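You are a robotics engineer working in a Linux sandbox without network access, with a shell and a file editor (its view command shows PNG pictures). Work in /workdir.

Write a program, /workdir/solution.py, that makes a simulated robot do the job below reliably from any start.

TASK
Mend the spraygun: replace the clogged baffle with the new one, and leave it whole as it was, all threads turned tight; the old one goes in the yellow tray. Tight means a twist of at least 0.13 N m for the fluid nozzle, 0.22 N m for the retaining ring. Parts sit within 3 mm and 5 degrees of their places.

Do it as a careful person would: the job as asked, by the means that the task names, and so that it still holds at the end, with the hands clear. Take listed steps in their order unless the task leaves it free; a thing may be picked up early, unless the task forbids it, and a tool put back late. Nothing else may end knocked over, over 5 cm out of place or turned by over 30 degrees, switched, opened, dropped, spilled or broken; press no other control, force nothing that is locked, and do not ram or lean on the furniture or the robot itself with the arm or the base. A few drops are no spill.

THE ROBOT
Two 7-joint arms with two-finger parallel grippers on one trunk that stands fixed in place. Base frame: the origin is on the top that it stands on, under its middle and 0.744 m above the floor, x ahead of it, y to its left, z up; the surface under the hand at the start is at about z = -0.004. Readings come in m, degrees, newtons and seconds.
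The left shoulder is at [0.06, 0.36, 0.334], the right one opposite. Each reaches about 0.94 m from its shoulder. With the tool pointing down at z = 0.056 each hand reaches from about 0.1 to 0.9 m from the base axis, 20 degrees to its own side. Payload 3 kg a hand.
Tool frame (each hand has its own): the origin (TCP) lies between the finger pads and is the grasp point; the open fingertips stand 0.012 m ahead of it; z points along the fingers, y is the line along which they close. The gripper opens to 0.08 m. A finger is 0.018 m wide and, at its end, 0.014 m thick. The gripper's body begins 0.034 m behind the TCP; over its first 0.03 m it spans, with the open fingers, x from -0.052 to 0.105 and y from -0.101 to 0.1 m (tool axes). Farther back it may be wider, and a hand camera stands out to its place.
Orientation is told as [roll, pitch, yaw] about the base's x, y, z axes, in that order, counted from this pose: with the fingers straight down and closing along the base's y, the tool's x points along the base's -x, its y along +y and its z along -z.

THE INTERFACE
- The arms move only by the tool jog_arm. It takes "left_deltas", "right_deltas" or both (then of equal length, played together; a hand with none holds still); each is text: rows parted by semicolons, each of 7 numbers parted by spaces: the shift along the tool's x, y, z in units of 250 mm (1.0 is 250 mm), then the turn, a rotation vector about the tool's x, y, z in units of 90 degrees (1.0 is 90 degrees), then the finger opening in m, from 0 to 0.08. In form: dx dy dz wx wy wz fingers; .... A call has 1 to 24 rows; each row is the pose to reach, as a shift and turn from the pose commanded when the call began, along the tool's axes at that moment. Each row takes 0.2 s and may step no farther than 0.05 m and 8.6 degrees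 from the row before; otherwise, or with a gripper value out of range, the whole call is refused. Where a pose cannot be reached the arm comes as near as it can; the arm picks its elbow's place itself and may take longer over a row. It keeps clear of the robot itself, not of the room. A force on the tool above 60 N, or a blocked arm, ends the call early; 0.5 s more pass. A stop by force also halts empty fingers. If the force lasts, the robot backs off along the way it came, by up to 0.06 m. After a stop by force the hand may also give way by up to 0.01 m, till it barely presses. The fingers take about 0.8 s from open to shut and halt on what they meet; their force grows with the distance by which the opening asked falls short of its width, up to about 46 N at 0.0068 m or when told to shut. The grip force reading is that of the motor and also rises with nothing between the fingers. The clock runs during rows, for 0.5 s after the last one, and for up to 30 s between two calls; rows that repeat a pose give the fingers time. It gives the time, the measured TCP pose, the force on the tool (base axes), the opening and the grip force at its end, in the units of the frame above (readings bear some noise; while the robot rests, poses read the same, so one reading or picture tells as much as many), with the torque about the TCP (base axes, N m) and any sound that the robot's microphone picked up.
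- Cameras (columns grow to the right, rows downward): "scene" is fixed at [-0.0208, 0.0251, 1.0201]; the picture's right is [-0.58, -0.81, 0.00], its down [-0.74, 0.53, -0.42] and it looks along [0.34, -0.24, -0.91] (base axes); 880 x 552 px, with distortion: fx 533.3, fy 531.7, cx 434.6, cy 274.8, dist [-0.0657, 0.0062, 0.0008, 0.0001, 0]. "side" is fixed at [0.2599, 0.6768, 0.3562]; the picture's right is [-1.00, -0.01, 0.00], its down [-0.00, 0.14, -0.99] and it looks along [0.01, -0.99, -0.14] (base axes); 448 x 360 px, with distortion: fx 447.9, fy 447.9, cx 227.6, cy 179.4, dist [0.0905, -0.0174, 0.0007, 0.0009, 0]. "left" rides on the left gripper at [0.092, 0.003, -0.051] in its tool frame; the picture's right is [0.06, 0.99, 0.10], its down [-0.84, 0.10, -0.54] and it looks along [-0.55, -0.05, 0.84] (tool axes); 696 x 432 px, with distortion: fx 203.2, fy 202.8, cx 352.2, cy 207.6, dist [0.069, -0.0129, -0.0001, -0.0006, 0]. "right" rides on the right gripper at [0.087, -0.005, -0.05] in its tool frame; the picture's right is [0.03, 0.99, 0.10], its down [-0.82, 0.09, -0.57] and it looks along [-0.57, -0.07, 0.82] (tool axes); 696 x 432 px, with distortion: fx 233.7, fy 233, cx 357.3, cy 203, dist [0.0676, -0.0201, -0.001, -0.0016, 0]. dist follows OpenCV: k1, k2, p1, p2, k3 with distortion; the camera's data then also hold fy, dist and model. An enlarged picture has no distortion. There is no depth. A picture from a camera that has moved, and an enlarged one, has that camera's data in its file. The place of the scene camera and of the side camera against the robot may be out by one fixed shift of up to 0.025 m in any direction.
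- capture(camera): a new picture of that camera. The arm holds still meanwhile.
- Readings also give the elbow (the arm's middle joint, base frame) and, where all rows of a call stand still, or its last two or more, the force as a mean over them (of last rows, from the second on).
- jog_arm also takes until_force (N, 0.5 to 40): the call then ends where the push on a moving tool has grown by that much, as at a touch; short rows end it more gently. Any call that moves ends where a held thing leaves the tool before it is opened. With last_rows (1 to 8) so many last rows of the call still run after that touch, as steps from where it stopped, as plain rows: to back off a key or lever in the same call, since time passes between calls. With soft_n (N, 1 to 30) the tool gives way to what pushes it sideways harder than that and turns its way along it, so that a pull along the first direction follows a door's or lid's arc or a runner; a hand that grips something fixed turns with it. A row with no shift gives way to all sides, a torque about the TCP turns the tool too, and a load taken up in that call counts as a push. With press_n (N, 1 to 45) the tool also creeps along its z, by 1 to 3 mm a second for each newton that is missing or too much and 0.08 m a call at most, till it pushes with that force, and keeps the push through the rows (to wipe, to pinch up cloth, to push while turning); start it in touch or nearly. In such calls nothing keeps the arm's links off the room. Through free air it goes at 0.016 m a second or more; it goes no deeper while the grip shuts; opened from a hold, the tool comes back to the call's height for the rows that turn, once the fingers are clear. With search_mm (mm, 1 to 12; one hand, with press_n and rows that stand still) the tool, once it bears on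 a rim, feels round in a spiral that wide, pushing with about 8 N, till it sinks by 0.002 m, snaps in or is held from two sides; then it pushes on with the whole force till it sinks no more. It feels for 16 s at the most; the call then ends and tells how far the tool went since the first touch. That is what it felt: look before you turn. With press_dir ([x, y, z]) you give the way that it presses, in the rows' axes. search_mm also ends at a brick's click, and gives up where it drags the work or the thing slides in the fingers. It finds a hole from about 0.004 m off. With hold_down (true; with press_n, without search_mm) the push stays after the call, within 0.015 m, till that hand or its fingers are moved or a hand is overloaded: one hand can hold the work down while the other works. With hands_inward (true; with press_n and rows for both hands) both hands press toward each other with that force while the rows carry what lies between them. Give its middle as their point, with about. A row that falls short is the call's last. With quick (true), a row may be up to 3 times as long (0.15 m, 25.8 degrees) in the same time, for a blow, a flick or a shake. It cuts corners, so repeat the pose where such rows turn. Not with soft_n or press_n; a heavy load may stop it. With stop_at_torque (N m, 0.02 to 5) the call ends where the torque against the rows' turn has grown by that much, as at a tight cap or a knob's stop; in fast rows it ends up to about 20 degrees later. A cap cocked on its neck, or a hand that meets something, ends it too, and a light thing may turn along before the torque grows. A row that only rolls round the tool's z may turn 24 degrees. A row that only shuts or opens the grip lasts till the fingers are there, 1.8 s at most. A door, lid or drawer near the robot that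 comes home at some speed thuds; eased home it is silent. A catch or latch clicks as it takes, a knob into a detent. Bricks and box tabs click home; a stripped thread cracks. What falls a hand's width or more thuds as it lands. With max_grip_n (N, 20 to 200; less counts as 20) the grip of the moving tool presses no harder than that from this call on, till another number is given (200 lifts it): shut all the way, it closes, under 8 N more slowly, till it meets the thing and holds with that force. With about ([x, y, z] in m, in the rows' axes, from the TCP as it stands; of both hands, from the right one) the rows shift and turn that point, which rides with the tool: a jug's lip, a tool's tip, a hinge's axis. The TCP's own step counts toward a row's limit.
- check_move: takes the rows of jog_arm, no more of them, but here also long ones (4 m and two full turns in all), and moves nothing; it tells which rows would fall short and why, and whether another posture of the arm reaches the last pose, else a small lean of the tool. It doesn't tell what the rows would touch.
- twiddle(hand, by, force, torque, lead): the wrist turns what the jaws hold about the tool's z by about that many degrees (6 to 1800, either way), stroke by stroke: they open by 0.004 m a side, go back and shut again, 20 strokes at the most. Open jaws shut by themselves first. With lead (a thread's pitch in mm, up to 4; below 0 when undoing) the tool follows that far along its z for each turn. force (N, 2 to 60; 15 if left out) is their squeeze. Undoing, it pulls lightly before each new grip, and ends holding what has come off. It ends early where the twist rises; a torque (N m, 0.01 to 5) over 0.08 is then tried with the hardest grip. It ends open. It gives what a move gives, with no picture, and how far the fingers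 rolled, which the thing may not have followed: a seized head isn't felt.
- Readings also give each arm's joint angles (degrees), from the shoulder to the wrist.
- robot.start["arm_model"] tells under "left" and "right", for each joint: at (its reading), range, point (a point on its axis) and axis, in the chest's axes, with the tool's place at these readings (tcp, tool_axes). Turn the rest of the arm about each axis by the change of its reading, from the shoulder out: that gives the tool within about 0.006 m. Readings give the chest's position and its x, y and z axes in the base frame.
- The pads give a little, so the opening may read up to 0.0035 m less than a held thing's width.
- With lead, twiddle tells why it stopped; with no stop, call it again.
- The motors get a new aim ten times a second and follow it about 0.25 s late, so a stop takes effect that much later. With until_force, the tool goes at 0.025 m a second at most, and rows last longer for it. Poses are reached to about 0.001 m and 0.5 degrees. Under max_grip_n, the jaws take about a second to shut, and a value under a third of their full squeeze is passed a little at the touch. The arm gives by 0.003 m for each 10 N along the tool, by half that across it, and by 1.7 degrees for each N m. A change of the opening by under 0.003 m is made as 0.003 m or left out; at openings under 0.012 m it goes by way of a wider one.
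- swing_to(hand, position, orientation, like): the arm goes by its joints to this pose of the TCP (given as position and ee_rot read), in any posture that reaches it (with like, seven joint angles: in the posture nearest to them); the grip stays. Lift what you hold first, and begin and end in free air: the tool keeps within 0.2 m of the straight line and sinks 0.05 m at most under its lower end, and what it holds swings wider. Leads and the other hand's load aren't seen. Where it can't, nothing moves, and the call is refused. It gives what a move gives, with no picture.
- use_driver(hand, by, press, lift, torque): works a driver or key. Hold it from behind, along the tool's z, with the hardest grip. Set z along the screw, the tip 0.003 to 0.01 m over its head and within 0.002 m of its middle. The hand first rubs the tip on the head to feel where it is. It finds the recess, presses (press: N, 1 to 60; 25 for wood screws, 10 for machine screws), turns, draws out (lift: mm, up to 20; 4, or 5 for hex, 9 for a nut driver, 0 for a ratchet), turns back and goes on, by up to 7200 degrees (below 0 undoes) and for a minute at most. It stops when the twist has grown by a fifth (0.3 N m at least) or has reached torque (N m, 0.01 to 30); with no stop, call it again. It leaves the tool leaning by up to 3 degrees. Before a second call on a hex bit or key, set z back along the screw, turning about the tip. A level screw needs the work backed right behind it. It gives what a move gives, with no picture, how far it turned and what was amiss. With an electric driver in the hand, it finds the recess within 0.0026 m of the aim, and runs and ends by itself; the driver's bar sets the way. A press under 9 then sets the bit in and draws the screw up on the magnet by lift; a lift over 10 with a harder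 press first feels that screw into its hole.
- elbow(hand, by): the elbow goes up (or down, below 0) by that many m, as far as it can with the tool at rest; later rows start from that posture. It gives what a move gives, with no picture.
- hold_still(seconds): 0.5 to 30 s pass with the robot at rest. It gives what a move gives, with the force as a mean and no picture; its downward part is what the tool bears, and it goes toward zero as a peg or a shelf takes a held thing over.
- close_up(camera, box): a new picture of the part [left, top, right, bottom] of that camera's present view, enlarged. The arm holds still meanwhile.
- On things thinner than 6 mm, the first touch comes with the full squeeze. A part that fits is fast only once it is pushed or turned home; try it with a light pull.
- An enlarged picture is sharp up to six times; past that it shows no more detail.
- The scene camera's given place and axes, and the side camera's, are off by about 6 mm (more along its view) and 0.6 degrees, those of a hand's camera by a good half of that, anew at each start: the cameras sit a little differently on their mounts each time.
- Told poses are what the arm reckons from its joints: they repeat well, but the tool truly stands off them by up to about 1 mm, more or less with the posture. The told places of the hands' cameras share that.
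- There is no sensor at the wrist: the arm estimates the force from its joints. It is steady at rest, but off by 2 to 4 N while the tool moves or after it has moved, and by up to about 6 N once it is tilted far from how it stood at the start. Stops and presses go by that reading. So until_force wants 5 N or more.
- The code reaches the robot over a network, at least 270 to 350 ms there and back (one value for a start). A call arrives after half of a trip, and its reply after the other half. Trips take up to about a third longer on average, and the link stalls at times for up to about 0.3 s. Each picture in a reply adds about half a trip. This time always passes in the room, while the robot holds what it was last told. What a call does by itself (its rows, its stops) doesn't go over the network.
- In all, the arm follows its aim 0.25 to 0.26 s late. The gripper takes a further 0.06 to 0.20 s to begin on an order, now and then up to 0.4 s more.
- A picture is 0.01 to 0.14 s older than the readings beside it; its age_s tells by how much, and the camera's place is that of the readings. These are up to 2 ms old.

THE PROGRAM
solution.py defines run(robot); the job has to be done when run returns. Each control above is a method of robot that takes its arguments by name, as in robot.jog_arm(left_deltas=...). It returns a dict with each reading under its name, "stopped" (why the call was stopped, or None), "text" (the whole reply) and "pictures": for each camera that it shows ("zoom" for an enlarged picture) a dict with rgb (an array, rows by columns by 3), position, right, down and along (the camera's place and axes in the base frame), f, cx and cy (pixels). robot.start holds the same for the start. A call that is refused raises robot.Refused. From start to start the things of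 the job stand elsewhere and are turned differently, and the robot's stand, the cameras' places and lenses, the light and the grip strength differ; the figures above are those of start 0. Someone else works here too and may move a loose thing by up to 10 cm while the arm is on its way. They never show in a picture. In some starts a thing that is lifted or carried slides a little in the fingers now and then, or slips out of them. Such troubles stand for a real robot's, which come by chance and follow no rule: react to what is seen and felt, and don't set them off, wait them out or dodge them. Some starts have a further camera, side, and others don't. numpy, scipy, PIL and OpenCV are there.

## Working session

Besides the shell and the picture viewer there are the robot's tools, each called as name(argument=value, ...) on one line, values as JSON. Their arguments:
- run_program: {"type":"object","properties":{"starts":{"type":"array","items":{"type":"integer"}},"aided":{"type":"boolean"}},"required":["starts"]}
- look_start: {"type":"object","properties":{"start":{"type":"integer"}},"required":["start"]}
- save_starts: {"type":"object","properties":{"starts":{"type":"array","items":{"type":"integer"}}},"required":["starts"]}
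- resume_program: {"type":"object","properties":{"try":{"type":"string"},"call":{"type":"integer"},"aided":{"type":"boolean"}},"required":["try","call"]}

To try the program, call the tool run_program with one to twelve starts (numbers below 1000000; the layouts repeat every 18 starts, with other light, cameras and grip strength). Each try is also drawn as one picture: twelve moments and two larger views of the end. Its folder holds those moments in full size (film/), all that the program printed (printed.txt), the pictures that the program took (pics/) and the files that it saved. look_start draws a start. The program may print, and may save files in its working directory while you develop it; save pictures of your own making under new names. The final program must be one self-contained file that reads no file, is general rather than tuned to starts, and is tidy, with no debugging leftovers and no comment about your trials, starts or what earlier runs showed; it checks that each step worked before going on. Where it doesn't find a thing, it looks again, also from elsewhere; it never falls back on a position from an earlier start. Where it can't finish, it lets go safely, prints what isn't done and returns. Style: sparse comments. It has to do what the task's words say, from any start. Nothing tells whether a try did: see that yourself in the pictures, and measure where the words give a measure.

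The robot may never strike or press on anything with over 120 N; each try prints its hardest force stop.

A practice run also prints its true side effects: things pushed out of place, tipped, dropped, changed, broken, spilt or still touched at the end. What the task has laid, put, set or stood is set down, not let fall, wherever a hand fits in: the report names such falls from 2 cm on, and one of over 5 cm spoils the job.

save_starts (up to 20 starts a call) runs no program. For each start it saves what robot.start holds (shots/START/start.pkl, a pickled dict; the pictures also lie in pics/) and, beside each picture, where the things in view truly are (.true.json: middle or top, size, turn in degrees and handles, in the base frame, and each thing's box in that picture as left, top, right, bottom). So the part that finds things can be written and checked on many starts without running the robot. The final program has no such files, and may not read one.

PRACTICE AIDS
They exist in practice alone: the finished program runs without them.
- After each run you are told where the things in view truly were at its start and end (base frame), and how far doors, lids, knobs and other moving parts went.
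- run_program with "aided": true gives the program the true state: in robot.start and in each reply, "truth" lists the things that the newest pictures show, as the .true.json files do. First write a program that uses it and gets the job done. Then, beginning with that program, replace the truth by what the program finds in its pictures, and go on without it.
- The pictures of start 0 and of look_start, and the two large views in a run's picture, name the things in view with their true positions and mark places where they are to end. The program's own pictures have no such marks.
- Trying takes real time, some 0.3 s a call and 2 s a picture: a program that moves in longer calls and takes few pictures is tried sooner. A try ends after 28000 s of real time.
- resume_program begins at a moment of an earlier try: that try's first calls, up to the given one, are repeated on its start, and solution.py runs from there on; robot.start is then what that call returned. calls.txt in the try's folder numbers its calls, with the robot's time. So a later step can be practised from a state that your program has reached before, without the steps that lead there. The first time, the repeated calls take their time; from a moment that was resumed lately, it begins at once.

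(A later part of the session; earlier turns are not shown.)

```bash
cd /workdir/dev && sed -n 1,430p src/g_job.py
```

```text
# ---------------------------------------------------------------- looking

FAINT, SEEN, CLEAR, SURE = 0.27, 0.34, 0.42, 0.52


class Eyes:
    def __init__(self, robot, bench, hands):
        self.bench, self.hands = bench, hands
        self.cameras = [Camera(robot, "scene")] + [arm.camera for arm in hands.arms]
        self.spots = self.first_views = None

    def survey(self, lookout=None):
        """A picture from each camera, with the empty hands at a lookout if one is given."""
        for arm in sorted(self.hands.arms, key=lambda arm: arm is not self.hands.working):
            if lookout and not arm.load:
                self.hands.send(arm, lookout)
                arm.open()
        return [self.capture(camera) for camera in self.cameras]

    def capture(self, camera):
        return camera.capture().without([solid for arm in self.hands.arms for solid in arm.solids()])

    def take_stock(self):
        """Finds the gun and the things round it, and trues the cameras up on the gun's head."""
        bench, hands = self.bench, self.hands
        hands.rise()
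        table = plan_grid((0.27, 0), 0.18, 0.3, bench.table)
        for camera, view in zip(self.cameras, self.survey(LOOKOUTS[0])):
            colours = view.without(MAST + PEDESTALS).sample(table).reshape(-1, 3)
            camera.grey = np.median(colours[colours.min(1) > 0], axis=0)
        pads = [arm.camera.sight_pads() for arm in hands.arms]
        views = self.find_head()
        bench.find_gun(bench.head.body, views)
        bench.find_easel(views)
        heads = {arm: self.measure_head(arm, sightings) for arm, sightings in zip(hands.arms, pads)}
        heads = {arm: head for arm, head in heads.items() if head}
        if not heads:
            raise Trouble("no hand got a close look at the gun's head")
        first, last = list(heads.values())[0], list(heads.values())[-1]
        bench.scale = (first.scale + last.scale) / 2
        bench.head.body = Body(first.shape, (first.origin + last.origin) / 2,
                               turn(UP * (first.yaw + wrap(last.yaw - first.yaw, 180) / 2)), bench.scale)
        bench.table = bench.head.body.origin[2] - NECK_HEIGHT * bench.scale
        for arm, head in heads.items():
            arm.gun = Body(NECK_SHAPE, head.origin, scale=bench.scale)
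        for part in (bench.old, bench.nozzle, bench.cap, bench.ring):
            part.body = bench.seat(part, bench.head.body)
        self.survey(LOOKOUTS[0])
        self.align_scene()
        views = self.survey()
        bench.find_gun(bench.head.body, views)
        bench.find_easel(views)
        bench.find_tins(views[1:])
        bench.find_tray(views)
        hands.choose_postures()
        self.spots, self.first_views = bench.free_spots(views), views
        places = [place for place in bench.likely_places(bench.block, views)
                  if level_gap(place[1], bench.gun.origin) < 0.35]
        bench.block.body = next(iter(self.sightings(bench.block, places[:4])), None)

    def align_scene(self):
        head, scene = self.bench.head, self.cameras[0]
        view = scene.close_up(head.body.middle, 0.085)
        seen = view and spot(view, [head.body], head.colour, 0.055, view.axes[:, 2], 0, (0, 0, 0))
        if seen and seen.support > SEEN:
            scene.correction[:3] += scene.told().axes.T @ (head.body.origin - seen.body.origin)

    def sight_head(self, camera, point, within):
        """The head stands the higher over the table, the bigger the gun is."""
        bench, view = self.bench, camera.close_up(point, 0.04 + within)
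        if view is None:
            return None
        ray, guesses = unit(point - view.origin), []
        for scale in (1.05, 0.9, 0.95, 1.0, 1.1, 1.15):
            body = Body(bench.head.shape, UP * (bench.table + NECK_HEIGHT * scale), scale=scale)
            middle = point + ray * (body.middle[2] - point[2]) / ray[2]
            guesses += bench.head.spun(body.moved(middle - body.middle))
        seen = spot(view, guesses, bench.head.colour, within, UP, 0.004, (0, 0, 0))
        return seen if seen.support > SEEN else None

    def find_head(self):
        for lookout in LOOKOUTS:
            places = self.bench.head_places(self.survey(lookout))[:6]
            for _, point, i in sorted(places, key=lambda place: 0.2 * (place[2] == 0) - place[0]):
                seen = self.sight_head(self.cameras[i], point, 0.025)
                if seen:
                    self.bench.head.body, self.bench.scale = seen.body, seen.body.scale
                    self.align_scene()
                    return self.survey()
        raise Trouble("the spray gun was not found")

    def measure_head(self, arm, pads):
        """Views the head from three sides, and solves for its place and size and the camera's error."""
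        hands, camera, head = self.hands, arm.camera, self.bench.head.body
        sightings = []
        for height, *sides in ((0.13, -50, 0, 50), (0.07, -100, -70, -40), (0.07, 0, 20, -20), (0.07, 100, 70, 40)):
            poses = [make_pose(head.middle + UP * height, arm.chain.easy_yaw(head.middle) + side) for side in sides]
            if not any(hands.ranked(arm, [[pose]], arm.width, (), head.middle) and hands.travel(arm, [pose])
                       for pose in poses):
                return None
            seen = self.sight_head(camera, head.middle, 0.2 * height)
            if seen:
                head = seen.body
                sightings.append((seen.edges, seen.edges.view, camera.told().axes))
        if len(sightings) < 3:
            return None

        def scene(x):
            body = head.moved(x[6:9], UP * x[9], x[10])
            return [(edges, camera.nudged(view, axes, x), *(pad or [body]))
                    for edges, view, axes, *pad in sightings + pads]

        x = refine(scene, [0.002] * 3 + [0.4] * 3 + [0.005] * 3 + [5, 0.04], blurs=(8, 6, 4, 3, 2, 2, 1.4, 1, 1, 0.8))
        head = scene(x)[0][2]
        if min(edges.support(head) for edges, _, _ in sightings) < SEEN:
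            return None
        camera.correction += x[:6]
        return head

    def screens(self, part):
        bench = self.bench
        return ([bench.gun] + [other.body for other in bench.parts if other.body and other is not part]
                + bench.block_solids() * (part is not bench.block))

    def sight_loose(self, camera, part, point, within):
        """A part may lie flat, or propped up by something."""
        view, screens = camera.close_up(point, part.shape.radius * MM + 0.014 + within), self.screens(part)
        if view is None:
            return NOTHING

        def best_of(bodies, give, twists):
            return surest([polish(view, body, part.colour, UP, give, twists, screens) for body in bodies])

        guesses, last = self.bench.lies(part, point), part.body
        if last and 45 < last.lean < 170 and level_gap(last.middle, point) < MM:
            guesses.append(last)
        flat = spot(view, guesses, part.colour, within, UP, 0.3 * MM, (1, 1, 8), screens)
        axis, ray = flat.body.axes[:, 2], unit(flat.body.middle - view.origin)
        if flat.body.lean > 45:
            rolled = [flat.body.moved(side * unit(np.cross(axis, UP))) for side in (-0.0045, 0.0045)]
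            flat = surest([flat, best_of(rolled, 0.3 * MM, (1, 1, 8))])
        unclear = FAINT - 0.1 < flat.support < CLEAR and view.range_to(point) < 0.3
        propped = best_of([flat.body.moved(-ray * nearer, unit(np.cross(axis, ray)) * tip) for nearer, tip in
                           (grid([0, 0.008], range(-60, 61, 20)) if unclear else [(0, 0)])], 0.003, (8, 8, 8))
        return propped if propped.support > max(flat.support + 0.07, SEEN + 0.03) else flat

    def sight_on_gun(self, arm, part):
        seat = self.bench.seat(part, arm.gun)
        view = arm.camera.close_up(seat.middle + UP * 0.004, seat.reach + 0.012)
        guesses = part.spun(seat) + [seat.moved(UP * 0.006, 20 * heading(side)) for side in range(0, 360, 45)]
        guesses += [seat.moved(UP * part.thread.length * MM)] if part.thread else []
        seen = spot(view, guesses, part.colour, 0.014, unit((view.origin - seat.origin) * [1, 1, 0]), 0.15 * MM,
                    (4, 4, 10), self.screens(part))
        return seen if seen.body.origin[2] > seat.origin[2] - 0.005 else NOTHING

    def look_at(self, part, arm=None, within=0.014):
        """Looks from near whether a part is about where it was last seen, and just how it lies."""
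        bench, hands = self.bench, self.hands
        arm = hands.peer_at(part.body.middle, bench.stacked(part), [arm] if arm else hands.arms)
        if arm is None:
            return False
        if bench.on_gun(part.body):
            seen = self.sight_on_gun(arm, part)
        else:
            seen = self.sight_loose(arm.camera, part, part.body.middle, within)
        if seen.support < FAINT or seen.support < SEEN and np.linalg.norm(seen.body.middle - part.body.middle) > 0.003:
            return False
        part.seen_as(seen.body)
        return True

    def sight_in_hand(self, arm, within):
        """Between the fingers, the load can only slide and pitch. A fit with few edges is easily a false one."""
        part, colour = arm.load, arm.load.colour._replace(brightness=(0, 9))
        view = arm.camera.in_tool_frame(arm.camera.close_up(arm.carried(part.hold).middle, part.hold.reach + within))
        ray, fingers = unit(part.hold.middle - view.origin), finger_solids(arm.width)
        guesses = [part.hold.moved(ray * depth, Y_AXIS * pitch) for depth, pitch in
                   grid([*np.arange(0, 0.6 * within, 0.004), -0.004], [0, -8, 8, -16, 16, -28, 28])]
        slid = spot(view, guesses, colour, within, ray, 0.002, (1, 8, 3), fingers).body
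        slid = polish(view, squared_up(slid), colour, Y_AXIS, 0.5 * MM, (0.3, 4, 1), fingers)
        kept = surest([polish(view, hold, colour, X_AXIS, 0.1 * MM, (0.3, 1, 1), fingers)
                       for hold in (part.spun(part.hold) if part.thread else [part.hold])])
        shown = len(slid.body.edges(view, fingers)[0]) / max(1, len(kept.body.edges(view, fingers)[0]))
        return slid if slid.support * min(1, shown) ** 2 > kept.support + 0.06 else kept

    def look_in_hand(self, arm):
        for within, least in ((0.01, SEEN), (0.028, CLEAR)):
            seen = self.sight_in_hand(arm, within)
            if seen.support > least:
                arm.load.hold = seen.body
                return

    def sightings(self, part, places):
        """The bodies that the cameras make out at likely places, the surest first; the gun has look-alike bits."""
        found = []
        for _, point, i in places:
            seen = self.sight_loose(self.cameras[i], part, point, 0.026)
            if seen.support > FAINT:
                sight_line = np.linspace(seen.body.middle, seen.edges.view.origin, 250)
                behind_gun = gaps(sight_line[None], self.bench.gun_solids())[0] < 0
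                found.append(seen._replace(support=seen.support * 0.6 ** behind_gun))
                if found[-1].support > SURE:
                    break
        return [seen.body for seen in sorted(found, key=lambda seen: -seen.support)]

    def locate(self, part):
        """Looks for a part where it should be, or under where it fell, and then all over."""
        bench, last = self.bench, part.body
        guesses = [(last, 0.014)] * bool(last)
        if part.lost:
            guesses = [(bench.seat(part), 0.014)] * int(level_gap(last.middle, bench.gun.origin) < 0.03)
            last = last.moved(UP * (bench.floor(last.middle)[2] - last.bottom))
            guesses, part.lost = guesses + [(last, 0.04)], False
        for part.body, within in guesses:
            if self.look_at(part, within=within):
                return
        tried = bench.likely_places(part, self.first_views)[:20] if last else []
        for lookout in [None] * bool(last) + LOOKOUTS * 2:
            views = self.survey(lookout)
            if lookout:
                bench.find_tray(views)
            places = sorted(bench.likely_places(part, views), key=lambda place: -place[0] * 0.6 ** sum(
                level_gap(place[1], point) < 0.015 for _, point, _ in tried))[:8 if lookout else 3]
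            likeliest = [bench.lies(part, point)[0] for _, point, _ in places[:1]]
            for part.body in self.sightings(part, places)[:2] + likeliest:
                if self.look_at(part, within=0.024):
                    return
            tried, part.body = tried + places * bool(lookout), last
        raise Trouble(f"the {part.name} was not found")

    def find_tray(self):
        if not any(self.bench.find_tray(self.survey(lookout)) for lookout in LOOKOUTS):
            raise Trouble("the yellow tray was not found")


# ---------------------------------------------------------------- places for a part

class Place:
    """Somewhere to put a part: it may be set down at these leans, and goes in by depth."""

    leans, depth, slack = (0, -12, 12, -24, 24, -34, 34), 0.0, 0.004

    def __init__(self, eyes, part, cost=0):
        self.eyes, self.bench, self.part, self.cost = eyes, eyes.bench, part, cost

    def neighbours(self):
        return []

    def yaws(self, hold, tilt):
        return YAWS

    def pose(self, hold, point, yaw, tilt):
        axes = tool_axes(make_pose(point, yaw, tilt))
        lift = self.part.shape.radius * hold.scale * MM * np.hypot(*(axes @ hold.axes[:, 2])[:2])
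        return make_pose(point + UP * lift - axes @ hold.on_axis(self.part.foot), yaw, tilt)

    def way(self, pose):
        return way_to(pose, 0.016, 0.05)

    def ways(self, arm, hold):
        tilts = [wrap(upright_tilt(hold) + lean) for lean in self.leans]
        tilts = [tilt for tilt in tilts if abs(tilt) < 88 and abs(tilt) <= abs(tilts[0]) + 0.1]
        angles = [(yaw, tilt) for tilt in tilts for yaw in self.yaws(hold, tilt)]
        return ((point, [self.way(self.pose(hold, point, *pair)) for pair in angles]) for point in self.points(arm))

    def expected(self, held):
        """How the part will stand once it is let go."""
        foot = held.on_axis(self.part.foot)
        foot[2] -= self.part.shape.radius * held.scale * MM * np.sin(np.radians(held.lean))
        axes = turn(unit(np.cross(held.axes[:, 2], UP)) * held.lean) @ held.axes
        return Body(held.shape, foot - UP * self.part.foot * held.scale * MM, axes, held.scale)


class OnTable(Place):
    room, choices = 0.13, 2

    def points(self, arm):
        bench, spots = self.bench, self.eyes.spots
        tall = bench.gun_solids() + bench.easel + MAST + PEDESTALS
        cost = np.linalg.norm((spots - bench.gun.origin)[:, :2], axis=1)
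        for solids, height, wanted in ((tall, 0.05, self.room), (bench.solids([self.part]) + FOOTPLATES, 0.005, 0.075)):
            room = np.min([solid.distance(spots + UP * height) for solid in solids], axis=0)
            cost += 8 * np.maximum(wanted - room, 0)
        cost += 5 * np.maximum(np.abs(np.linalg.norm((spots - arm.chain.points[0])[:, :2], axis=1) - 0.5) - 0.15, 0)
        cost += 5 * np.maximum(0.14 - spots[:, 0], 0) + [bench.in_tray(spot) for spot in spots]
        for _ in range(self.choices):
            best = spots[cost.argmin()]
            cost += np.linalg.norm(spots - best, axis=1) < 0.4 * self.room
            yield best

    def confirm(self, arm, point):
        view = self.eyes.capture(arm.camera)
        tones = view.tones(plan_grid(point, 0.022, 0.022, point[2]))
        if (tones[..., 1] > 0.3).mean() > 0.15 or tones[..., 2].std() > 0.2 * tones[..., 2].mean():
            self.eyes.spots = self.eyes.spots[np.linalg.norm(self.eyes.spots - point, axis=1) > 0.05]

    def holds(self, body):
        return not self.bench.on_gun(body)


class Elsewhere(OnTable):
    def __init__(self, eyes, part):
        super().__init__(eyes, part)
        self.origin = part.body.origin

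    def holds(self, body):
        return level_gap(body.origin, self.origin) > 0.03


class Lying(OnTable):
    room, choices = 0.2, 4

    def __init__(self, eyes, part, leans, cost=0):
        super().__init__(eyes, part, cost)
        self.leans = leans

    def pose(self, hold, point, yaw, tilt):
        held = in_frame(hold, 0, tool_axes(make_pose(point, yaw, tilt)).T)
        return make_pose(point - [*held.middle[:2], held.bottom], yaw, tilt)

    def expected(self, held):
        return held


class OnItsSide(Lying):
    """The part lies with its top toward a side from which a leaning hand can take it, to stand it up."""

    def __init__(self, eyes, part, cost):
        super().__init__(eyes, part, (90, -90, 75, -75, 105, -105, 50, -50, 40, -40), cost)
        self.open_sides = lru_cache(self.open_sides)

    def open_sides(self, *point):
        hands = self.eyes.hands
        ways = [self.way(make_pose(point + UP * 0.014, *angles)) for angles in grid(YAWS, [min(TILTS), max(TILTS)])]
        return np.array([bearing(-tool_axes(way[0])[:, 2]) for arm in hands.arms
                         for _, way in hands.ranked(arm, ways, FULL_OPENING / 2, [self.part], point, len(ways))])

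    def ways(self, arm, hold):
        self.leans = sorted(self.leans, key=lambda lean: (abs(lean) != 90, abs(wrap(upright_tilt(hold) + lean))))
        for point, ways in super().ways(arm, hold):
            tops, sides = [bearing(tool_axes(way[0]) @ hold.axes[:, 2]) for way in ways], self.open_sides(*point)
            yield point, [way for way, top in zip(ways, tops) if np.any(np.abs(wrap(sides - top)) < 8)]


class InTray(Place):
    def points(self, arm):
        if self.bench.tray is None:
            self.eyes.find_tray()
        tray = self.bench.tray
        return [self.bench.floor(tray.centre + tray.axes @ (along, across, 0))
                for across, along in grid([0, -0.016, 0.016], [0, -0.022, 0.022])]

    def confirm(self, arm, point):
        bench, tray = self.bench, self.bench.tray
        seen = bench.find_tray([self.eyes.capture(arm.camera)], point)
        if not seen or level_gap(bench.tray.centre, tray.centre) > 0.02:
            self.eyes.find_tray()
        else:
            bench.tray = tray

    def holds(self, body):
        return self.bench.in_tray(body.middle, 0.008) and body.bottom < self.bench.table + 0.012


class InRest(Place):
    """The nozzle stands with its stem in the hole of another thing."""

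    leans, depth, slack = (0, -8, 8, -16, 16), 0.01, 0.003

    def __init__(self, eyes, rest, cost=0):
        super().__init__(eyes, eyes.bench.nozzle, cost)
        self.rest = rest

    def neighbours(self):
        return [self.rest]

    def points(self, arm):
        body = self.rest.body
        return [body.on_axis(body.shape.high)] if body and body.lean < 10 and not self.bench.on_gun(body) else []

    def confirm(self, arm, point):
        if not self.eyes.look_at(self.rest, arm):
            self.rest.body = None

    def holds(self, body):
        bench = self.bench
        return not bench.on_gun(body) and (self.rest is bench.new or bench.new not in bench.stacked(self.part))


class OnGun(Place):
    leans, slack = (0,), 0.0018

    def __init__(self, eyes, part, cost=0):
        super().__init__(eyes, part, cost)
        self.start = (part.thread.length if part.thread else 0) * self.bench.scale * MM
        tops = [NECK_SHAPE.high] + [other.seat + other.shape.high for other in self.neighbours() if other is not part]
        self.depth = (max(tops) - part.seat) * self.bench.scale * MM - self.start

    def neighbours(self):
        return self.bench.fitted()

    def points(self, arm):
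        return [self.bench.seat(self.part, arm.gun).on_axis(self.part.foot) + UP * self.start] if arm.gun else []

    def yaws(self, hold, tilt):
        if self.part is not self.bench.cap:
            return YAWS
        yaw = self.bench.head.body.yaw - bearing(tool_axes(make_pose(UP, 0, tilt)) @ hold.axes[:, 0])
        return [yaw]

    def way(self, pose):
        return way_to(pose, max(self.depth + 0.02, 0.05), 0.015)

    def confirm(self, arm, point):
        pass

    def holds(self, body):
        off = body.origin - self.bench.seat(self.part, self.eyes.hands.working.gun).origin
        turned = abs(self.bench.cap_turn(body)) * (self.part is self.bench.cap)
        return np.hypot(*off[:2]) < 0.0025 and -0.002 < off[2] < self.start + 0.002 and body.lean < 6 and turned < 3


# ---------------------------------------------------------------- the job

CAP_OVER_RING = 13.0
Grasp = namedtuple("Grasp", "cost arm way short")
Setting = namedtuple("Setting", "cost way place point")


class Job:
    ATTEMPTS = 9
```

```bash
cd /workdir/dev && sed -n 430,860p src/g_job.py
```

```text
    ATTEMPTS = 9

    def __init__(self, robot):
        self.troubles = (Trouble, robot.Refused)
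        self.bench = Bench()
        self.hands = Hands(robot, self.bench)
        self.eyes = Eyes(robot, self.bench, self.hands)

    def opening(self, part, anyhow=False):
        return 2 * part.body.reach + 0.006 if anyhow else part.width * self.bench.scale * MM + 0.013

    def grasp(self, part, yaw, tilt, short=0.0):
        """The way in to a grip on a part; a leaning hand may stop short of its middle."""
        body, axes = part.body, tool_axes(make_pose(UP, yaw, tilt))
        slant = np.arccos(np.clip(axes[:, 2] @ body.axes[:, 2], -1, 1))
        tip = CAP_OVER_RING if part is self.bench.cap and self.bench.ring in self.bench.fitted() else part.tip
        pad = body.on_axis(tip) + body.axes[:, 2] * PAD_HALF * (1 + 0.25 * abs(np.sin(2 * slant)))
        if body.lean > 50 and part is not self.bench.nozzle:
            pad = body.on_axis(min(6 if body.lean > 135 else 14, part.shape.high / 2))
        if self.bench.on_gun(body):
            return OnGun(self.eyes, part).way(make_pose(pad - PAD_MIDDLE * axes[:, 2], yaw, tilt))
        lowest = PAD_HALF * np.abs(axes[2]).sum()
        pad[2] = max(pad[2], self.bench.floor(pad)[2] + lowest + 0.0022)
        pad -= short * unit(axes[:, 2].round(6) * [1, 1, 0])
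        return way_to(make_pose(pad - PAD_MIDDLE * axes[:, 2], yaw, tilt), 0.016, 0.05)

    def grasps(self, part, tilts, anyhow=False):
        """The grips on a part, the cheapest first. Where room is short, the most hopeful ones are varied finely."""
        body, hands = part.body, self.hands
        aligned = 15 < body.lean < 165 and not anyhow
        yaws = [bearing(body.axes[:, 2]) + side for side in (0, 180)] if aligned else YAWS
        arms = [arm for arm in hands.arms if arm.gun or not self.bench.on_gun(body)]

        def rated(arm, angles, short=0.0, **options):
            ways = [self.grasp(part, yaw, tilt, short) for yaw, tilt in angles]
            ways = hands.ranked(arm, ways, self.opening(part, anyhow), self.bench.stacked(part), body.middle, **options)
            return [Grasp(cost + hands.switching(arm) + short / MM * 6, arm, way, short) for cost, way in ways]

        grasps = [grasp for arm in arms for grasp in rated(arm, grid(yaws, tilts))]
        if all(grasp.cost > EASY for grasp in grasps):
            changes = grid([0] if aligned else [-5, 0, 5], [-7, -5, -2.5, 0, 3, 6] if len(tilts) > 1 else [0])
            for arm in arms:
                hopeful = rated(arm, grid(yaws, tilts), each=4, least=-0.018 if anyhow else -0.012)[:8]
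                angles = [grasp.way[0][3:] + change for grasp in hopeful for change in changes]
                grasps += [grasp for short in (0, 0.004, 0.008)[:2 + anyhow] for grasp in rated(arm, angles, short)]
        return sorted(grasps, key=lambda grasp: grasp.cost)

    def setting(self, arm, hold, place):
        """The cheapest way to set a held part down at a place."""
        best = Setting(np.inf, None, place, None)
        skip = [place.part] + place.neighbours()
        for rank, (point, ways) in enumerate(place.ways(arm, hold)):
            extra = place.cost + 15 * rank ** 0.5
            if best.cost < extra:
                break
            for cost, way in self.hands.ranked(arm, ways, self.opening(place.part), skip, point, 1):
                tilt, lean = way[0][4], wrap(way[0][4] - upright_tilt(hold), 90)
                cost += extra + 4 * abs(lean) + 12 * max(0, abs(tilt) - 50)
                if cost < best.cost:
                    best = Setting(cost, way, place, point)
        return best

    def plan(self, part, places, tilts):
        """The cheapest grip from which a part can be set down at one of the places, with that way and the hold."""
        best, lowest, known = None, np.inf, {}
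        for grasp in self.grasps(part, tilts):
            hold = hold_at(part.body, grasp.way[-1][:3], tool_axes(grasp.way[-1]))
            if not places:
                return grasp, None, hold
            for place in places:
                key = grasp.arm, place, round(upright_tilt(hold) / 4), round(place.yaws(hold, 0)[0])
                if grasp.cost + place.cost < lowest:
                    known[key] = known.get(key) or self.setting(grasp.arm, hold, place)
                    if grasp.cost + known[key].cost < lowest:
                        lowest, best = grasp.cost + known[key].cost, (grasp, known[key].way, hold)
        return best

    def reach_for(self, part, places, tilts):
        for _ in range(8):
            plan = self.plan(part, places, tilts)
            if plan is None:
                break
            grasp, onward, hold = plan
            grasp.arm.open(min(grasp.arm.opening, self.opening(part)))
            if self.hands.travel(grasp.arm, grasp.way, onward, part, hold):
                return grasp
        if not self.bench.on_gun(part.body) and not self.fetch(part):
            self.drag(part)
        raise Trouble(f"no good grip was found on the {part.name}")

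    def carry(self, arm, places):
        for _ in range(8):
            best = Setting(np.inf, None, None, None)
            for place in places:
                if place.cost < best.cost:
                    best = min(best, self.setting(arm, arm.load.hold, place), key=lambda setting: setting.cost)
            if best.way is None:
                break
            if self.hands.travel(arm, best.way):
                return best
        raise Trouble(f"no way was found to set the {arm.load.name} down")

    def close_in(self, part, places, tilts=TILTS):
        """Brings open fingers round a part, with a last look from just above it."""
        _, arm, way, short = self.reach_for(part, places, tilts)
        before = part.body
        if self.hands.sees(arm, arm.pose, before.middle, self.bench.solids(self.bench.stacked(part))):
            if not self.eyes.look_at(part, arm) or np.linalg.norm(part.body.middle - before.middle) > 0.008:
                raise Trouble(f"the {part.name} has been moved")
        if part.thread and OnGun(self.eyes, part).holds(part.body):
            part.body = Body(part.shape, [*arm.gun.origin[:2], part.body.origin[2]], scale=self.bench.scale)
        way = self.grasp(part, *way[-1][3:], short)
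        arm.open(self.opening(part))
        self.descend(arm, way)
        return arm, way

    def descend(self, arm, way):
        arm.move(way[0], stride=0.01)
        if not (arm.ease_to(way[1], 0.005) and arm.ease_to(way[2], 0.004)):
            self.hands.failures.append((arm, way[2]))
            raise Trouble("the fingers met something on their way down")
        arm.settle(way[2])

    def recentre(self, arm, part, pose):
        """The hand wanders over the strokes of a twiddle, and its wrist can run out of room."""
        arm.open(self.opening(part))
        arm.move(at_height(pose, max(pose[2], arm.point[2])), stride=0.004)
        if arm.point[2] > pose[2] + MM:
            arm.ease_to(pose, 0.002)

    def comes_away(self, arm, part):
        arm.shut(part.grip)
        return not arm.feel(shifted(arm.pose, UP * 0.008), 0.001, 9)

    def unscrew(self, arm, part, pose):
        """A part can catch at the very end of its thread; a quarter turn forward frees it."""
        thread = part.thread
        undone = (part.body.origin - self.bench.seat(part, arm.gun).origin)[2] / MM
        pose = shifted(pose, -UP * undone * MM)
        for _ in range(10):
            if undone > thread.length - 0.8 and self.comes_away(arm, part):
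                return
            rolled, stopped = arm.twiddle(by=-1080, force=60, lead=-thread.pitch)
            undone += thread.pitch * rolled / 360
            if "come off" in stopped:
                return
            if arm.point[2] > pose[2] + (thread.length + 4) * MM:
                break
            if "too hard" in stopped and undone > 1:
                arm.twiddle(by=90, force=25, lead=thread.pitch)
            elif rolled < 500:
                self.recentre(arm, part, shifted(pose, UP * min(undone, thread.length) * MM))
        raise Trouble(f"the {part.name} did not come off its thread")

    def pick(self, part, places):
        threaded = part.thread and OnGun(self.eyes, part).holds(part.body)
        arm, way = self.close_in(part, places, (0,) if threaded else TILTS)
        hold = hold_at(part.body, arm.point, arm.axes)
        if threaded:
            self.unscrew(arm, part, way[2])
        elif abs(arm.shut(part.grip) - part.width * self.bench.scale * MM) > 0.004:
            raise Trouble(f"the fingers did not close on the {part.name}")
        self.lift(arm, part, hold, way)

    def lift(self, arm, part, hold, way):
        arm.load, part.hold, part.body, part.fallen = part, hold, None, False
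        start = arm.pose
        arm.move(shifted(start, way[1][:3] - way[2][:3]), shifted(start, way[0][:3] - way[2][:3]), stride=0.006)

    def lower(self, arm, place, pose):
        """Lowers the load till it bears on something; tells whether that is as deep as it should go."""
        entry = shifted(pose, UP * (place.depth + max(place.slack, 0.004)))
        if not arm.ease_to(entry, 0.005):
            return False
        arm.settle(entry)
        for _ in range(3):
            touched = arm.feel(shifted(pose, -UP * (place.slack + 0.004)), 0.0015 + place.depth / 40)
            if arm.point[2] < pose[2] + place.slack:
                return touched
            arm.move(at_height(pose, arm.point[2] + 0.002))
        if place.depth:
            arm.stand(8, press_n=9, search_mm=3, press_dir=(-UP @ arm.axes).round(3).tolist())
        return arm.point[2] < pose[2] + place.slack

    def put(self, arm, places):
        part = arm.load
        self.eyes.look_in_hand(arm)
        _, way, place, point = self.carry(arm, places)
        place.confirm(arm, point)
        near = [other for other in place.points(arm) if level_gap(other, point) < 0.012]
        if not near:
            raise Trouble(f"the place for the {part.name} has changed")
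        lean = way[0][4] - upright_tilt(part.hold)
        self.eyes.look_in_hand(arm)
        tilt = wrap(upright_tilt(part.hold) + lean)
        if abs(tilt - way[0][4]) > 8:
            raise Trouble(f"the {part.name} has turned in the fingers")
        yaw = way[0][3] + min((wrap(yaw - way[0][3]) for yaw in place.yaws(part.hold, tilt)), key=abs)
        self.set_down(arm, place, place.way(place.pose(part.hold, near[0], yaw, tilt)))

    def set_down(self, arm, place, way):
        part = arm.load
        arm.move(way[0], stride=0.01)
        if not (arm.ease_to(way[1], 0.005) and self.lower(arm, place, way[2])):
            self.hands.failures.append((arm, way[2]))
            if not place.depth:
                place.slack = min(place.slack + 0.003, 0.013)
            arm.move(at_height(arm.pose, max(way[1][2], arm.point[2])), way[0], stride=0.006)
            raise Trouble(f"the {part.name} did not go into its place")
        part.body = place.expected(arm.carried(part.hold))
        place.cost *= 2.5
        arm.open(arm.width + 0.013)
        arm.move(way[1], way[0], stride=0.012)

    def fetch(self, part):
        """Moves a part that no proper grip reaches into the open: by any grip, and lying as it does."""
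        for _, arm, way, _ in self.grasps(part, TILTS, anyhow=True)[:8]:
            arm.open(self.opening(part, anyhow=True))
            if self.hands.travel(arm, way):
                self.descend(arm, way)
                arm.shut(part.grip)
                self.lift(arm, part, in_frame(part.body, arm.point, arm.axes), way)
                setting = self.carry(arm, [Lying(self.eyes, part, [way[0][4] - upright_tilt(part.hold)])])
                self.set_down(arm, setting.place, setting.way)
                return True
        return False

    def drags(self, part):
        """(cost, arm, way) for dragging a part toward more room under one fingertip of the open jaws."""
        body, hands, sweeps, drags = part.body, self.hands, self.bench.ways_out(part), []
        top = np.array([*body.middle[:2], body.world(part.shape.creases[0])[:, 2].max()])
        rim = 0.9 * part.shape.radius * body.scale * MM * (abs(wrap(body.lean, 180)) < 15)

        def presses(tilt):
            for yaw, side in grid(range(0, 360, 5), [-1, 1]):
                fingertip = (-PAD_HALF * np.sign(tilt), side * (FULL_OPENING / 2 + 0.007), PAD_MIDDLE + PAD_HALF)
                point = top - tool_axes(make_pose(top, yaw, tilt)) @ fingertip
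                for spot_on_top in [point] + [point + rim * heading(yaw + 90 * i) for i in range(4) if rim]:
                    yield way_to(make_pose(spot_on_top, yaw, tilt), 0.008, 0.05)

        for arm in hands.arms:
            ways = [way + [shifted(way[-1], sweep / 2), shifted(way[-1], sweep)] for tilt in range(-34, 63, 6)
                    for _, way in hands.ranked(arm, presses(tilt), FULL_OPENING, [part], top) for sweep in sweeps]
            drags += [(cost + 300 * self.bench.crampedness(body.middle + way[4][:3] - way[2][:3]), arm, way)
                      for cost, way in hands.ranked(arm, ways, FULL_OPENING, [part], top, len(sweeps))]
        return sorted(drags, key=lambda drag: drag[0])

    def drag(self, part):
        for _, arm, way in self.drags(part)[:8]:
            arm.open()
            if self.hands.travel(arm, way):
                if arm.ease_to(way[1], 0.005):
                    if arm.feel(shifted(way[2], -UP * 0.0035), 0.0015):
                        arm.move(shifted(arm.pose, -UP * 0.0012))
                    start = arm.pose
                    arm.feel(at_height(way[4], start[2]), 0.003, 20)
                    part.body = part.body.moved(arm.pose[:3] - start[:3])
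                    arm.move(at_height(arm.pose, way[1][2]), way[1], way[0], stride=0.01)
                return

    def bring(self, part, *places):
        """Takes a part to one of the places, by way of others if need be, till it is seen there.

        One that has merely fallen there is set down properly.
        """
        hands, stopovers, tries = self.hands, self.stopovers(part), 0
        for attempts_left in range(self.ATTEMPTS, -1, -1):
            try:
                if not hands.working.load:
                    self.eyes.locate(part)
                    if any(place.holds(part.body) for place in places) and not (part.fallen and attempts_left > 4):
                        return
                    if not attempts_left:
                        break
                    tries = 0
                    self.pick(part, [*places, *stopovers])
                tries += 1
                self.put(hands.working, [*places, *stopovers] if tries % 3 else stopovers)
            except self.troubles as trouble:
                self.recover(trouble)
        raise Trouble(f"the {part.name} could not be brought to its place")

    def stopovers(self, part):
        """Places from which a part can be taken anew, with a better grip."""
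        bench, eyes = self.bench, self.eyes
        rests = [InRest(eyes, rest, 300) for rest in (bench.block, bench.old)]
        return ((rests if part is bench.nozzle else [OnTable(eyes, part, 200)])
                + [OnGun(eyes, part, 300), OnItsSide(eyes, part, 600)])

    def recover(self, trouble):
        print(f"{trouble}; trying again")
        try:
            self.hands.back_off()
        except self.troubles as further:
            print(further)

    def firm_up(self, arm, part, pose):
        """A last slow stroke with the hardest grip, till the twist is ample; a new grip could turn the part back."""
        strokes = ([yawed(pose, first), yawed(pose, last)] for first, last in ((30, -26), (56, 0), (0, -56), (14, -14)))
        for stroke in islice(filter(arm.can_follow, strokes), 1):
            self.recentre(arm, part, stroke[0])
            idle, twists = 5, []
            for step in arm.steps(stroke, 1.0, 2.01):
                if len(twists) == idle:
                    arm.shut(200)
                arm.move(step, trust=0)
                twists.append(arm.read("moment")[2])
                if len(twists) > idle + 1 and np.mean(twists[-2:]) - np.mean(twists[:idle]) > part.thread.torque + 0.27:
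                    break

    def tighten(self, part, margin):
        """Screws a part down till it has taken its twist, with a margin, and is seen on its seat."""
        arm, way = self.close_in(part, [], (0,))
        thread, seat = part.thread, self.bench.seat(part, arm.gun)
        proud, stops = (part.body.origin - seat.origin)[2] / MM, 0
        home = shifted(way[2], -UP * proud * MM)
        for _ in range(14):
            by, force, lead = (360, 25, thread.pitch) if proud > 0 else (120 if stops else 240, 45, 0.2)
            rolled, stopped = arm.twiddle(by=by, force=force, lead=lead, torque=round(margin * thread.torque, 3))
            stops += "torque" in stopped
            proud = 0 if "torque" in stopped else proud - thread.pitch * rolled / 360
            if stops == 2 or proud < -3 * thread.pitch:
                break
            pose = shifted(home, UP * max(proud, 0) * MM)
            if stopped and "torque" not in stopped or np.linalg.norm(arm.point - pose[:3]) > 0.002:
                self.recentre(arm, part, pose)
        self.firm_up(arm, part, home)
        arm.open(self.opening(part))
        arm.move(at_height(arm.pose, way[0][2]), stride=0.012)
        part.body = seat
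        if not (self.eyes.look_at(part, arm) and part.body.origin[2] < seat.origin[2] + 1.0 * MM):
            raise Trouble(f"the {part.name} did not screw down to its seat")
        if not stops:
            raise Trouble(f"the {part.name} did not take its twist")

    def cap_is_square(self):
        cap = self.bench.cap
        if not self.eyes.look_at(cap):
            raise Trouble("the air cap is not seen under the ring")
        return abs(self.bench.cap_turn(cap.body)) < 3

    def square_cap(self):
        """The ring can drag the air cap round; its horns have to point as they did."""
        cap = self.bench.cap
        for _ in range(3):
            if self.cap_is_square():
                return
            arm, way = self.close_in(cap, [], (0,))
            arm.shut(cap.grip)
            arm.move(yawed(way[2], -self.bench.cap_turn(cap.body)))
            arm.open(self.opening(cap))
            arm.move(at_height(arm.pose, way[0][2]), stride=0.012)

    def fit(self, part):
        for margin in (1.6, 1.6, 1.3, 1.1):
            self.bring(part, OnGun(self.eyes, part))
            try:
                if part is self.bench.ring:
                    self.square_cap()
                if part.thread:
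                    self.tighten(part, margin)
                if part is not self.bench.ring or self.cap_is_square():
                    return
            except self.troubles as trouble:
                self.recover(trouble)
        raise Trouble(f"the {part.name} does not sit as it should")

    def take_nozzle_out(self):
        """The nozzle waits in its rest or, where no hand gets at that, in the new baffle."""
        bench, eyes = self.bench, self.eyes
        rests = [InRest(eyes, bench.block), InRest(eyes, bench.new, 150)]
        for _ in range(3):
            if self.plan(bench.nozzle, rests, (0,)):
                break
            self.bring(bench.new, Elsewhere(eyes, bench.new))
        self.bring(bench.nozzle, *rests)

    def fit_baffle(self):
        bench = self.bench
        if bench.new in bench.stacked(bench.nozzle):
            self.bring(bench.nozzle, InRest(self.eyes, bench.old))
        self.fit(bench.new)

    def steps(self):
        bench, eyes = self.bench, self.eyes
        return [("find the gun", eyes.take_stock),
                ("find the new baffle", lambda: eyes.locate(bench.new)),
                ("take the retaining ring off", lambda: self.bring(bench.ring, OnTable(eyes, bench.ring))),
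                ("take the air cap off", lambda: self.bring(bench.cap, OnTable(eyes, bench.cap))),
                ("take the fluid nozzle out", self.take_nozzle_out),
                ("put the clogged baffle in the tray", lambda: self.bring(bench.old, InTray(eyes, bench.old))),
                ("fit the new baffle", self.fit_baffle),
                ("fit and tighten the fluid nozzle", lambda: self.fit(bench.nozzle)),
                ("fit the air cap", lambda: self.fit(bench.cap)),
                ("fit and tighten the retaining ring", lambda: self.fit(bench.ring)),
                ("see that the clogged baffle is in the tray", lambda: self.bring(bench.old, InTray(eyes, bench.old)))]

    def leave(self):
        """Sets down what is still held, at worst straight under the hand, and takes the hands clear."""
        for attempt in range(5):
            try:
                arm = self.hands.working
                if arm.load and attempt < 2:
                    self.put(arm, self.stopovers(arm.load))
                elif arm.load:
                    start = arm.pose
                    arm.feel(at_height(start, self.bench.table), 0.005)
                    arm.open(arm.width + 0.013)
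                    arm.move(start, stride=0.012)
                return self.hands.send(arm, ASIDE)
            except self.troubles as trouble:
                self.recover(trouble)


def run(robot):
    job = Job(robot)
    steps = job.steps()
    try:
        while steps:
            steps[0][1]()
            print(f"done: {steps.pop(0)[0]}")
    except job.troubles as trouble:
        print(f"stopped: {trouble}")
        print("not done: " + "; ".join(name for name, _ in steps))
    job.leave()
```

```bash
cd /workdir/dev && sed -n 150,423p src/d_arm.py
```

```text
                q = self.step(q, state, error)
                state = self.forward(q)
                error = self.error(pose, state)
                if np.linalg.norm(error) < 0.002:
                    break
            spare = min((q - self.limits[:, 0]).min(), (self.limits[:, 1] - q).min(),
                        3 * (self.FOLDED - q[3]), (q[3] - self.STRETCHED) / 4)
            miss = max(0, np.linalg.norm(error) - 0.002, (self.STRAIGHT - q[3]) * MM)
            postures.append(Posture(q, spare, miss, self.links(*state)))
        return postures

    def upright(self, pose, swivel=0):
        """The posture for a high pose that has the elbow over the arm, or swivelled to one side."""
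        azimuth = bearing(pose[:3] - self.points[0])
        q = np.array([swivel - self.sign * azimuth, -25, -swivel, 128, 0, 77, self.sign * (pose[3] - azimuth)])
        return self.trace(q, [pose] * 3)[-1]

    def links(self, points, axes, tcp, tool):
        """The ends of rods that cover the arm, from the shoulder to the hand."""
        shoulder, upper, elbow, wrist = points[[0, 2, 3, 5]]
        back, side = axes[4] * np.sign(axes[4] @ (elbow - wrist)), -self.sign * axes[5]
        return np.array([(shoulder - 0.07 * axes[1], shoulder + 0.07 * axes[1]), (shoulder, upper),
                         (elbow - 0.06 * axes[3], elbow + 0.06 * axes[3]), (wrist + 0.31 * back, wrist + 0.18 * back),
                         (wrist + 0.18 * back + 0.05 * side, wrist + 0.085 * side), (wrist, wrist + 0.08 * side),
                         (tcp - 0.24 * tool[:, 2], tcp - 0.15 * tool[:, 2])])


class Camera:
    """A camera, with a correction (a shift and a turn in its own axes) of the place that is told for it."""

    def __init__(self, robot, name):
        self.robot, self.name = robot, name
        self.first = View.of(robot.start["pictures"][name])
        self.correction = np.zeros(6)
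        self.grey = np.full(3, 128.0)

    def told(self):
        return self.first

    @staticmethod
    def nudged(view, axes, correction):
        return view.placed(view.origin + axes @ correction[:3], turn(axes @ correction[3:6]) @ view.axes)

    def corrected(self, view):
        view = self.nudged(view, self.told().axes, self.correction)
        view.grey = self.grey
        return view

    def capture(self):
        return self.corrected(View.of(self.robot.capture(camera=self.name)["pictures"][self.name]))

    def close_up(self, point, half):
        """An enlarged view of what lies round a point, or None if that is out of sight."""
        view = self.corrected(self.told())
        if not view.shows(point, 3):
            return None
        along = unit(point - view.origin)
        across = unit(np.cross(along, view.axes[:, :2].T))
        uv = view.project(point + half * np.vstack([across, -across]))
        low = np.clip(np.floor(uv.min(0)), 0, view.size - 17)
        high = np.clip(np.ceil(uv.max(0)), low + 16, view.size)
        box = [int(v) for v in (*low, *high)]
        return self.corrected(View.of(self.robot.close_up(camera=self.name, box=box)["pictures"]["zoom"]))


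class HandCamera(Camera):
    def __init__(self, robot, arm):
        super().__init__(robot, arm.side)
        self.arm = arm
        self.mount = self.in_tool_frame(self.first)

    def in_tool_frame(self, view):
        return view.placed(self.arm.axes.T @ (view.origin - self.arm.point), self.arm.axes.T @ view.axes)

    def told_at(self, point, axes):
        return self.mount.placed(point + axes @ self.mount.origin, axes @ self.mount.axes)

    def told(self):
        return self.told_at(self.arm.point, self.arm.axes)

    def sight_pads(self):
        """Shifts the camera till it sees the finger pads where they are; gives the sightings."""
        arm, axes = self.arm, self.told().axes
        pads = [Body(shape, arm.point + arm.axes[:, 1] * side * arm.width / 2, arm.axes)
                for side, shape in PAD_SHAPES.items()]
        views = [self.close_up(pad.middle, 0.03).facing(pad.middle, 0.03, 0.25 * MM) for pad in pads]
        edges = [Edges(view, contrast=0.05) for view in views]

        def scene(x):
            return [(e, self.nudged(view, axes, np.r_[x, 0, 0, 0]), pad) for e, view, pad in zip(edges, views, pads)]

        def support(shift):
            return sum(e.support(pad.moved(-axes @ shift)) for e, pad in zip(rough, pads))

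        rough = [Edges(view.facing(pad.middle, 0.03, 0.5 * MM), contrast=0.1) for view, pad in zip(views, pads)]
        shifts = [axes.T @ (pad.origin - body.origin) for e, pad in zip(rough, pads) for _, body, _ in e.search(
            [pad.moved(e.view.axes[:, 2] * depth) for depth in np.arange(-0.016, 0.017, 0.001)], 0.013)]
        self.correction[:3] += refine(scene, [0.01] * 3, start=max(shifts, key=support))
        return [(e, e.view, axes, pad) for e, pad in zip(edges, pads) if e.support(pad) > 0.35]


class Arm:
    """One arm. Rows count from the commanded pose, so an estimate of that is kept as the aim."""

    TOUCH_N = 7

    def __init__(self, robot, side, readings):
        self.robot, self.side, self.readings = robot, side, readings
        self.sign = 1 if side == "left" else -1
        self.chain = Chain(robot.start["arm_model"][side], np.array(robot.start["chest position"]), self.sign)
        self.camera = HandCamera(robot, self)
        self.aim_point, self.aim_axes = self.point, self.axes
        self.opening = FULL_OPENING
        self.load = None
        self.gun = None

    def read(self, name):
        return np.array(self.readings[f"{self.side}_{name}"], float)

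    @property
    def point(self):
        return self.read("position")

    @property
    def axes(self):
        return Rotation.from_euler("xyz", self.read("ee_rot"), degrees=True).as_matrix() @ FINGERS_DOWN

    @property
    def joints(self):
        return self.read("joint angles")

    @property
    def width(self):
        return float(self.read("grip_width"))

    @property
    def pose(self):
        axes = self.aim_axes
        tilt = np.degrees(np.arctan2(axes[2, 0], -axes[2, 2]))
        wound = bearing(self.point - self.chain.points[0]) + self.sign * self.joints[6]
        return make_pose(self.aim_point, wound + wrap(bearing(axes[:, 1]) - 90 - wound), tilt)

    def solids(self):
        hand = finger_solids(self.width) + [Solid.between((-0.02, -0.1, -0.11), (0.02, 0.1, -0.036))]
        links = self.chain.links(*self.chain.forward(self.joints))
        return ([solid.carried(self.point, self.axes) for solid in hand]
                + [Solid.rod(*ends, radius) for ends, radius in zip(links, Chain.RADII)])

    def unwound(self, pose):
        easy = self.chain.easy_yaw(pose)
        return make_pose(pose[:3], easy + wrap(pose[3] - easy), pose[4])

    def mirrored(self, left_pose):
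        return self.unwound(np.array(left_pose) * [1, self.sign, 1, self.sign, 1])

    def carried(self, hold):
        return Body(hold.shape, self.point + self.axes @ hold.origin, self.axes @ hold.axes, hold.scale)

    def take_in(self, reply, trust):
        """Keeps a reply's readings, and draws the aim toward the measured pose by the share trust."""
        self.readings.update({k: v for k, v in reply.items() if k.startswith(("left_", "right_"))})
        miss, twist = self.point - self.aim_point, turn_vector(self.axes @ self.aim_axes.T)
        if reply["stopped"] or np.linalg.norm(miss) > 0.003 or np.linalg.norm(twist) > 1.5:
            trust = 1.0
        self.aim_point, self.aim_axes = self.aim_point + trust * miss, turn(trust * twist) @ self.aim_axes
        if self.load and ("left the tool" in (reply["stopped"] or "") or self.width < 0.3 * self.load.width * MM):
            part, self.load = self.load, None
            part.body, part.fallen, part.lost = self.carried(part.hold), True, True
            raise Trouble(f"the {part.name} slipped out of the fingers")
        return reply["stopped"]

    def rows(self, poses):
        rows, twist = [], np.zeros(3)
        for pose in poses:
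            shift = self.aim_axes.T @ (pose[:3] - self.aim_point) / 0.25
            short = turn_vector(self.aim_axes.T @ tool_axes(pose)) / 90
            twist = short + 4 * unit(short) * np.round((twist - short) @ unit(short) / 4)
            rows.append(" ".join(f"{v:.6f}" for v in (*shift, *twist, self.opening)))
        return {f"{self.side}_deltas": "; ".join(rows)}

    @staticmethod
    def steps(waypoints, stride, swing=7.5):
        poses = []
        for a, b in zip(waypoints, waypoints[1:]):
            n = int(np.ceil(max(np.linalg.norm(b[:3] - a[:3]) / stride, np.linalg.norm(b[3:] - a[3:]) / swing, 1)))
            poses += [a + (b - a) * (i + 1) / n for i in range(n)]
        return poses

    def follow(self, waypoints, stride=0.04, swing=7.5, trust=0.5, **options):
        """Goes through the waypoints; gives the reason if it was stopped."""
        poses = self.steps([self.pose, *waypoints], stride, swing)
        while poses:
            batch = (self.steps([self.pose, poses[0]], max(stride, 0.01) * 1.15, swing * 1.03) + poses[1:])
            batch, poses = batch[:24], batch[24:]
            reply = self.robot.jog_arm(**self.rows(batch), **options)
            self.aim_point, self.aim_axes = batch[-1][:3], tool_axes(batch[-1])
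            stopped = self.take_in(reply, trust)
            if stopped:
                return stopped
            if np.linalg.norm(self.point - batch[-1][:3]) > 0.01:
                return "the pose is out of reach"
        return None

    def move(self, *waypoints, **options):
        stopped = self.follow(waypoints, **options)
        if stopped:
            raise Trouble(f"the {self.side} arm was stopped: {stopped}")

    def settle(self, pose):
        for _ in range(3):
            if np.linalg.norm(self.point - pose[:3]) < 0.6 * MM:
                return
            self.move(pose, stride=0.01)

    def feel(self, pose, stride=0.002, force=TOUCH_N):
        """Creeps toward a pose; tells whether it touched something on the way."""
        return bool(self.follow([pose], stride, trust=0.2, until_force=force))

    def ease_to(self, pose, stride):
        """Goes to a pose unless something is in the way; a touch counts only if it is felt again."""
        for force in (self.TOUCH_N + 1, self.TOUCH_N + 4):
            if not self.feel(pose, stride, force):
                return True
            self.move(shifted(self.pose, 0.003 * unit(self.point - pose[:3])))
        return False

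    def stand(self, rows=1, **options):
        text = "; ".join([f"0 0 0 0 0 0 {self.opening:.4f}"] * rows)
        reply = self.robot.jog_arm(**{f"{self.side}_deltas": text}, **options)
        self.take_in(reply, float("press_n" in options))
        return reply

    def open(self, opening=FULL_OPENING):
        self.load, self.opening = None, min(opening, FULL_OPENING)
        for _ in range(3):
            if abs(self.width - self.opening) < 0.0032:
                return
            self.stand()

    def shut(self, force):
        self.opening = 0.0
        for _ in range(3):
            self.stand(2, max_grip_n=force)
            if self.read("grip_force") > min(0.4 * force, 25):
                break
        return self.width

    def can_follow(self, waypoints):
        """Asks the robot whether a way is in reach and clear of its own body."""
        poses = self.steps([self.pose, *waypoints], 1.0, 80)
        try:
            return "every row is in reach" in self.robot.check_move(**self.rows(poses[:24]))["text"]
        except self.robot.Refused:
            return False

    def swing(self, pose, q):
        """Goes by the joints from one high pose to another; tells whether it could."""
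        angles = Rotation.from_matrix(tool_axes(pose) @ FINGERS_DOWN).as_euler("xyz", degrees=True)
        try:
            reply = self.robot.swing_to(hand=self.side, position=pose[:3].tolist(), orientation=angles.tolist(),
                                        like=q.tolist())
        except self.robot.Refused:
            return False
        self.aim_point, self.aim_axes = pose[:3], tool_axes(pose)
        return not self.take_in(reply, 0.0)

    def twiddle(self, **order):
        self.load = None
        reply = self.robot.twiddle(hand=self.side, **order)
        self.take_in(reply, 1.0)
        self.opening = 0.0 if self.read("grip_force") > 5 else min(self.width, FULL_OPENING)
        return abs(float(reply.get("fingers rolled", 0.0))), reply["stopped"] or ""
```

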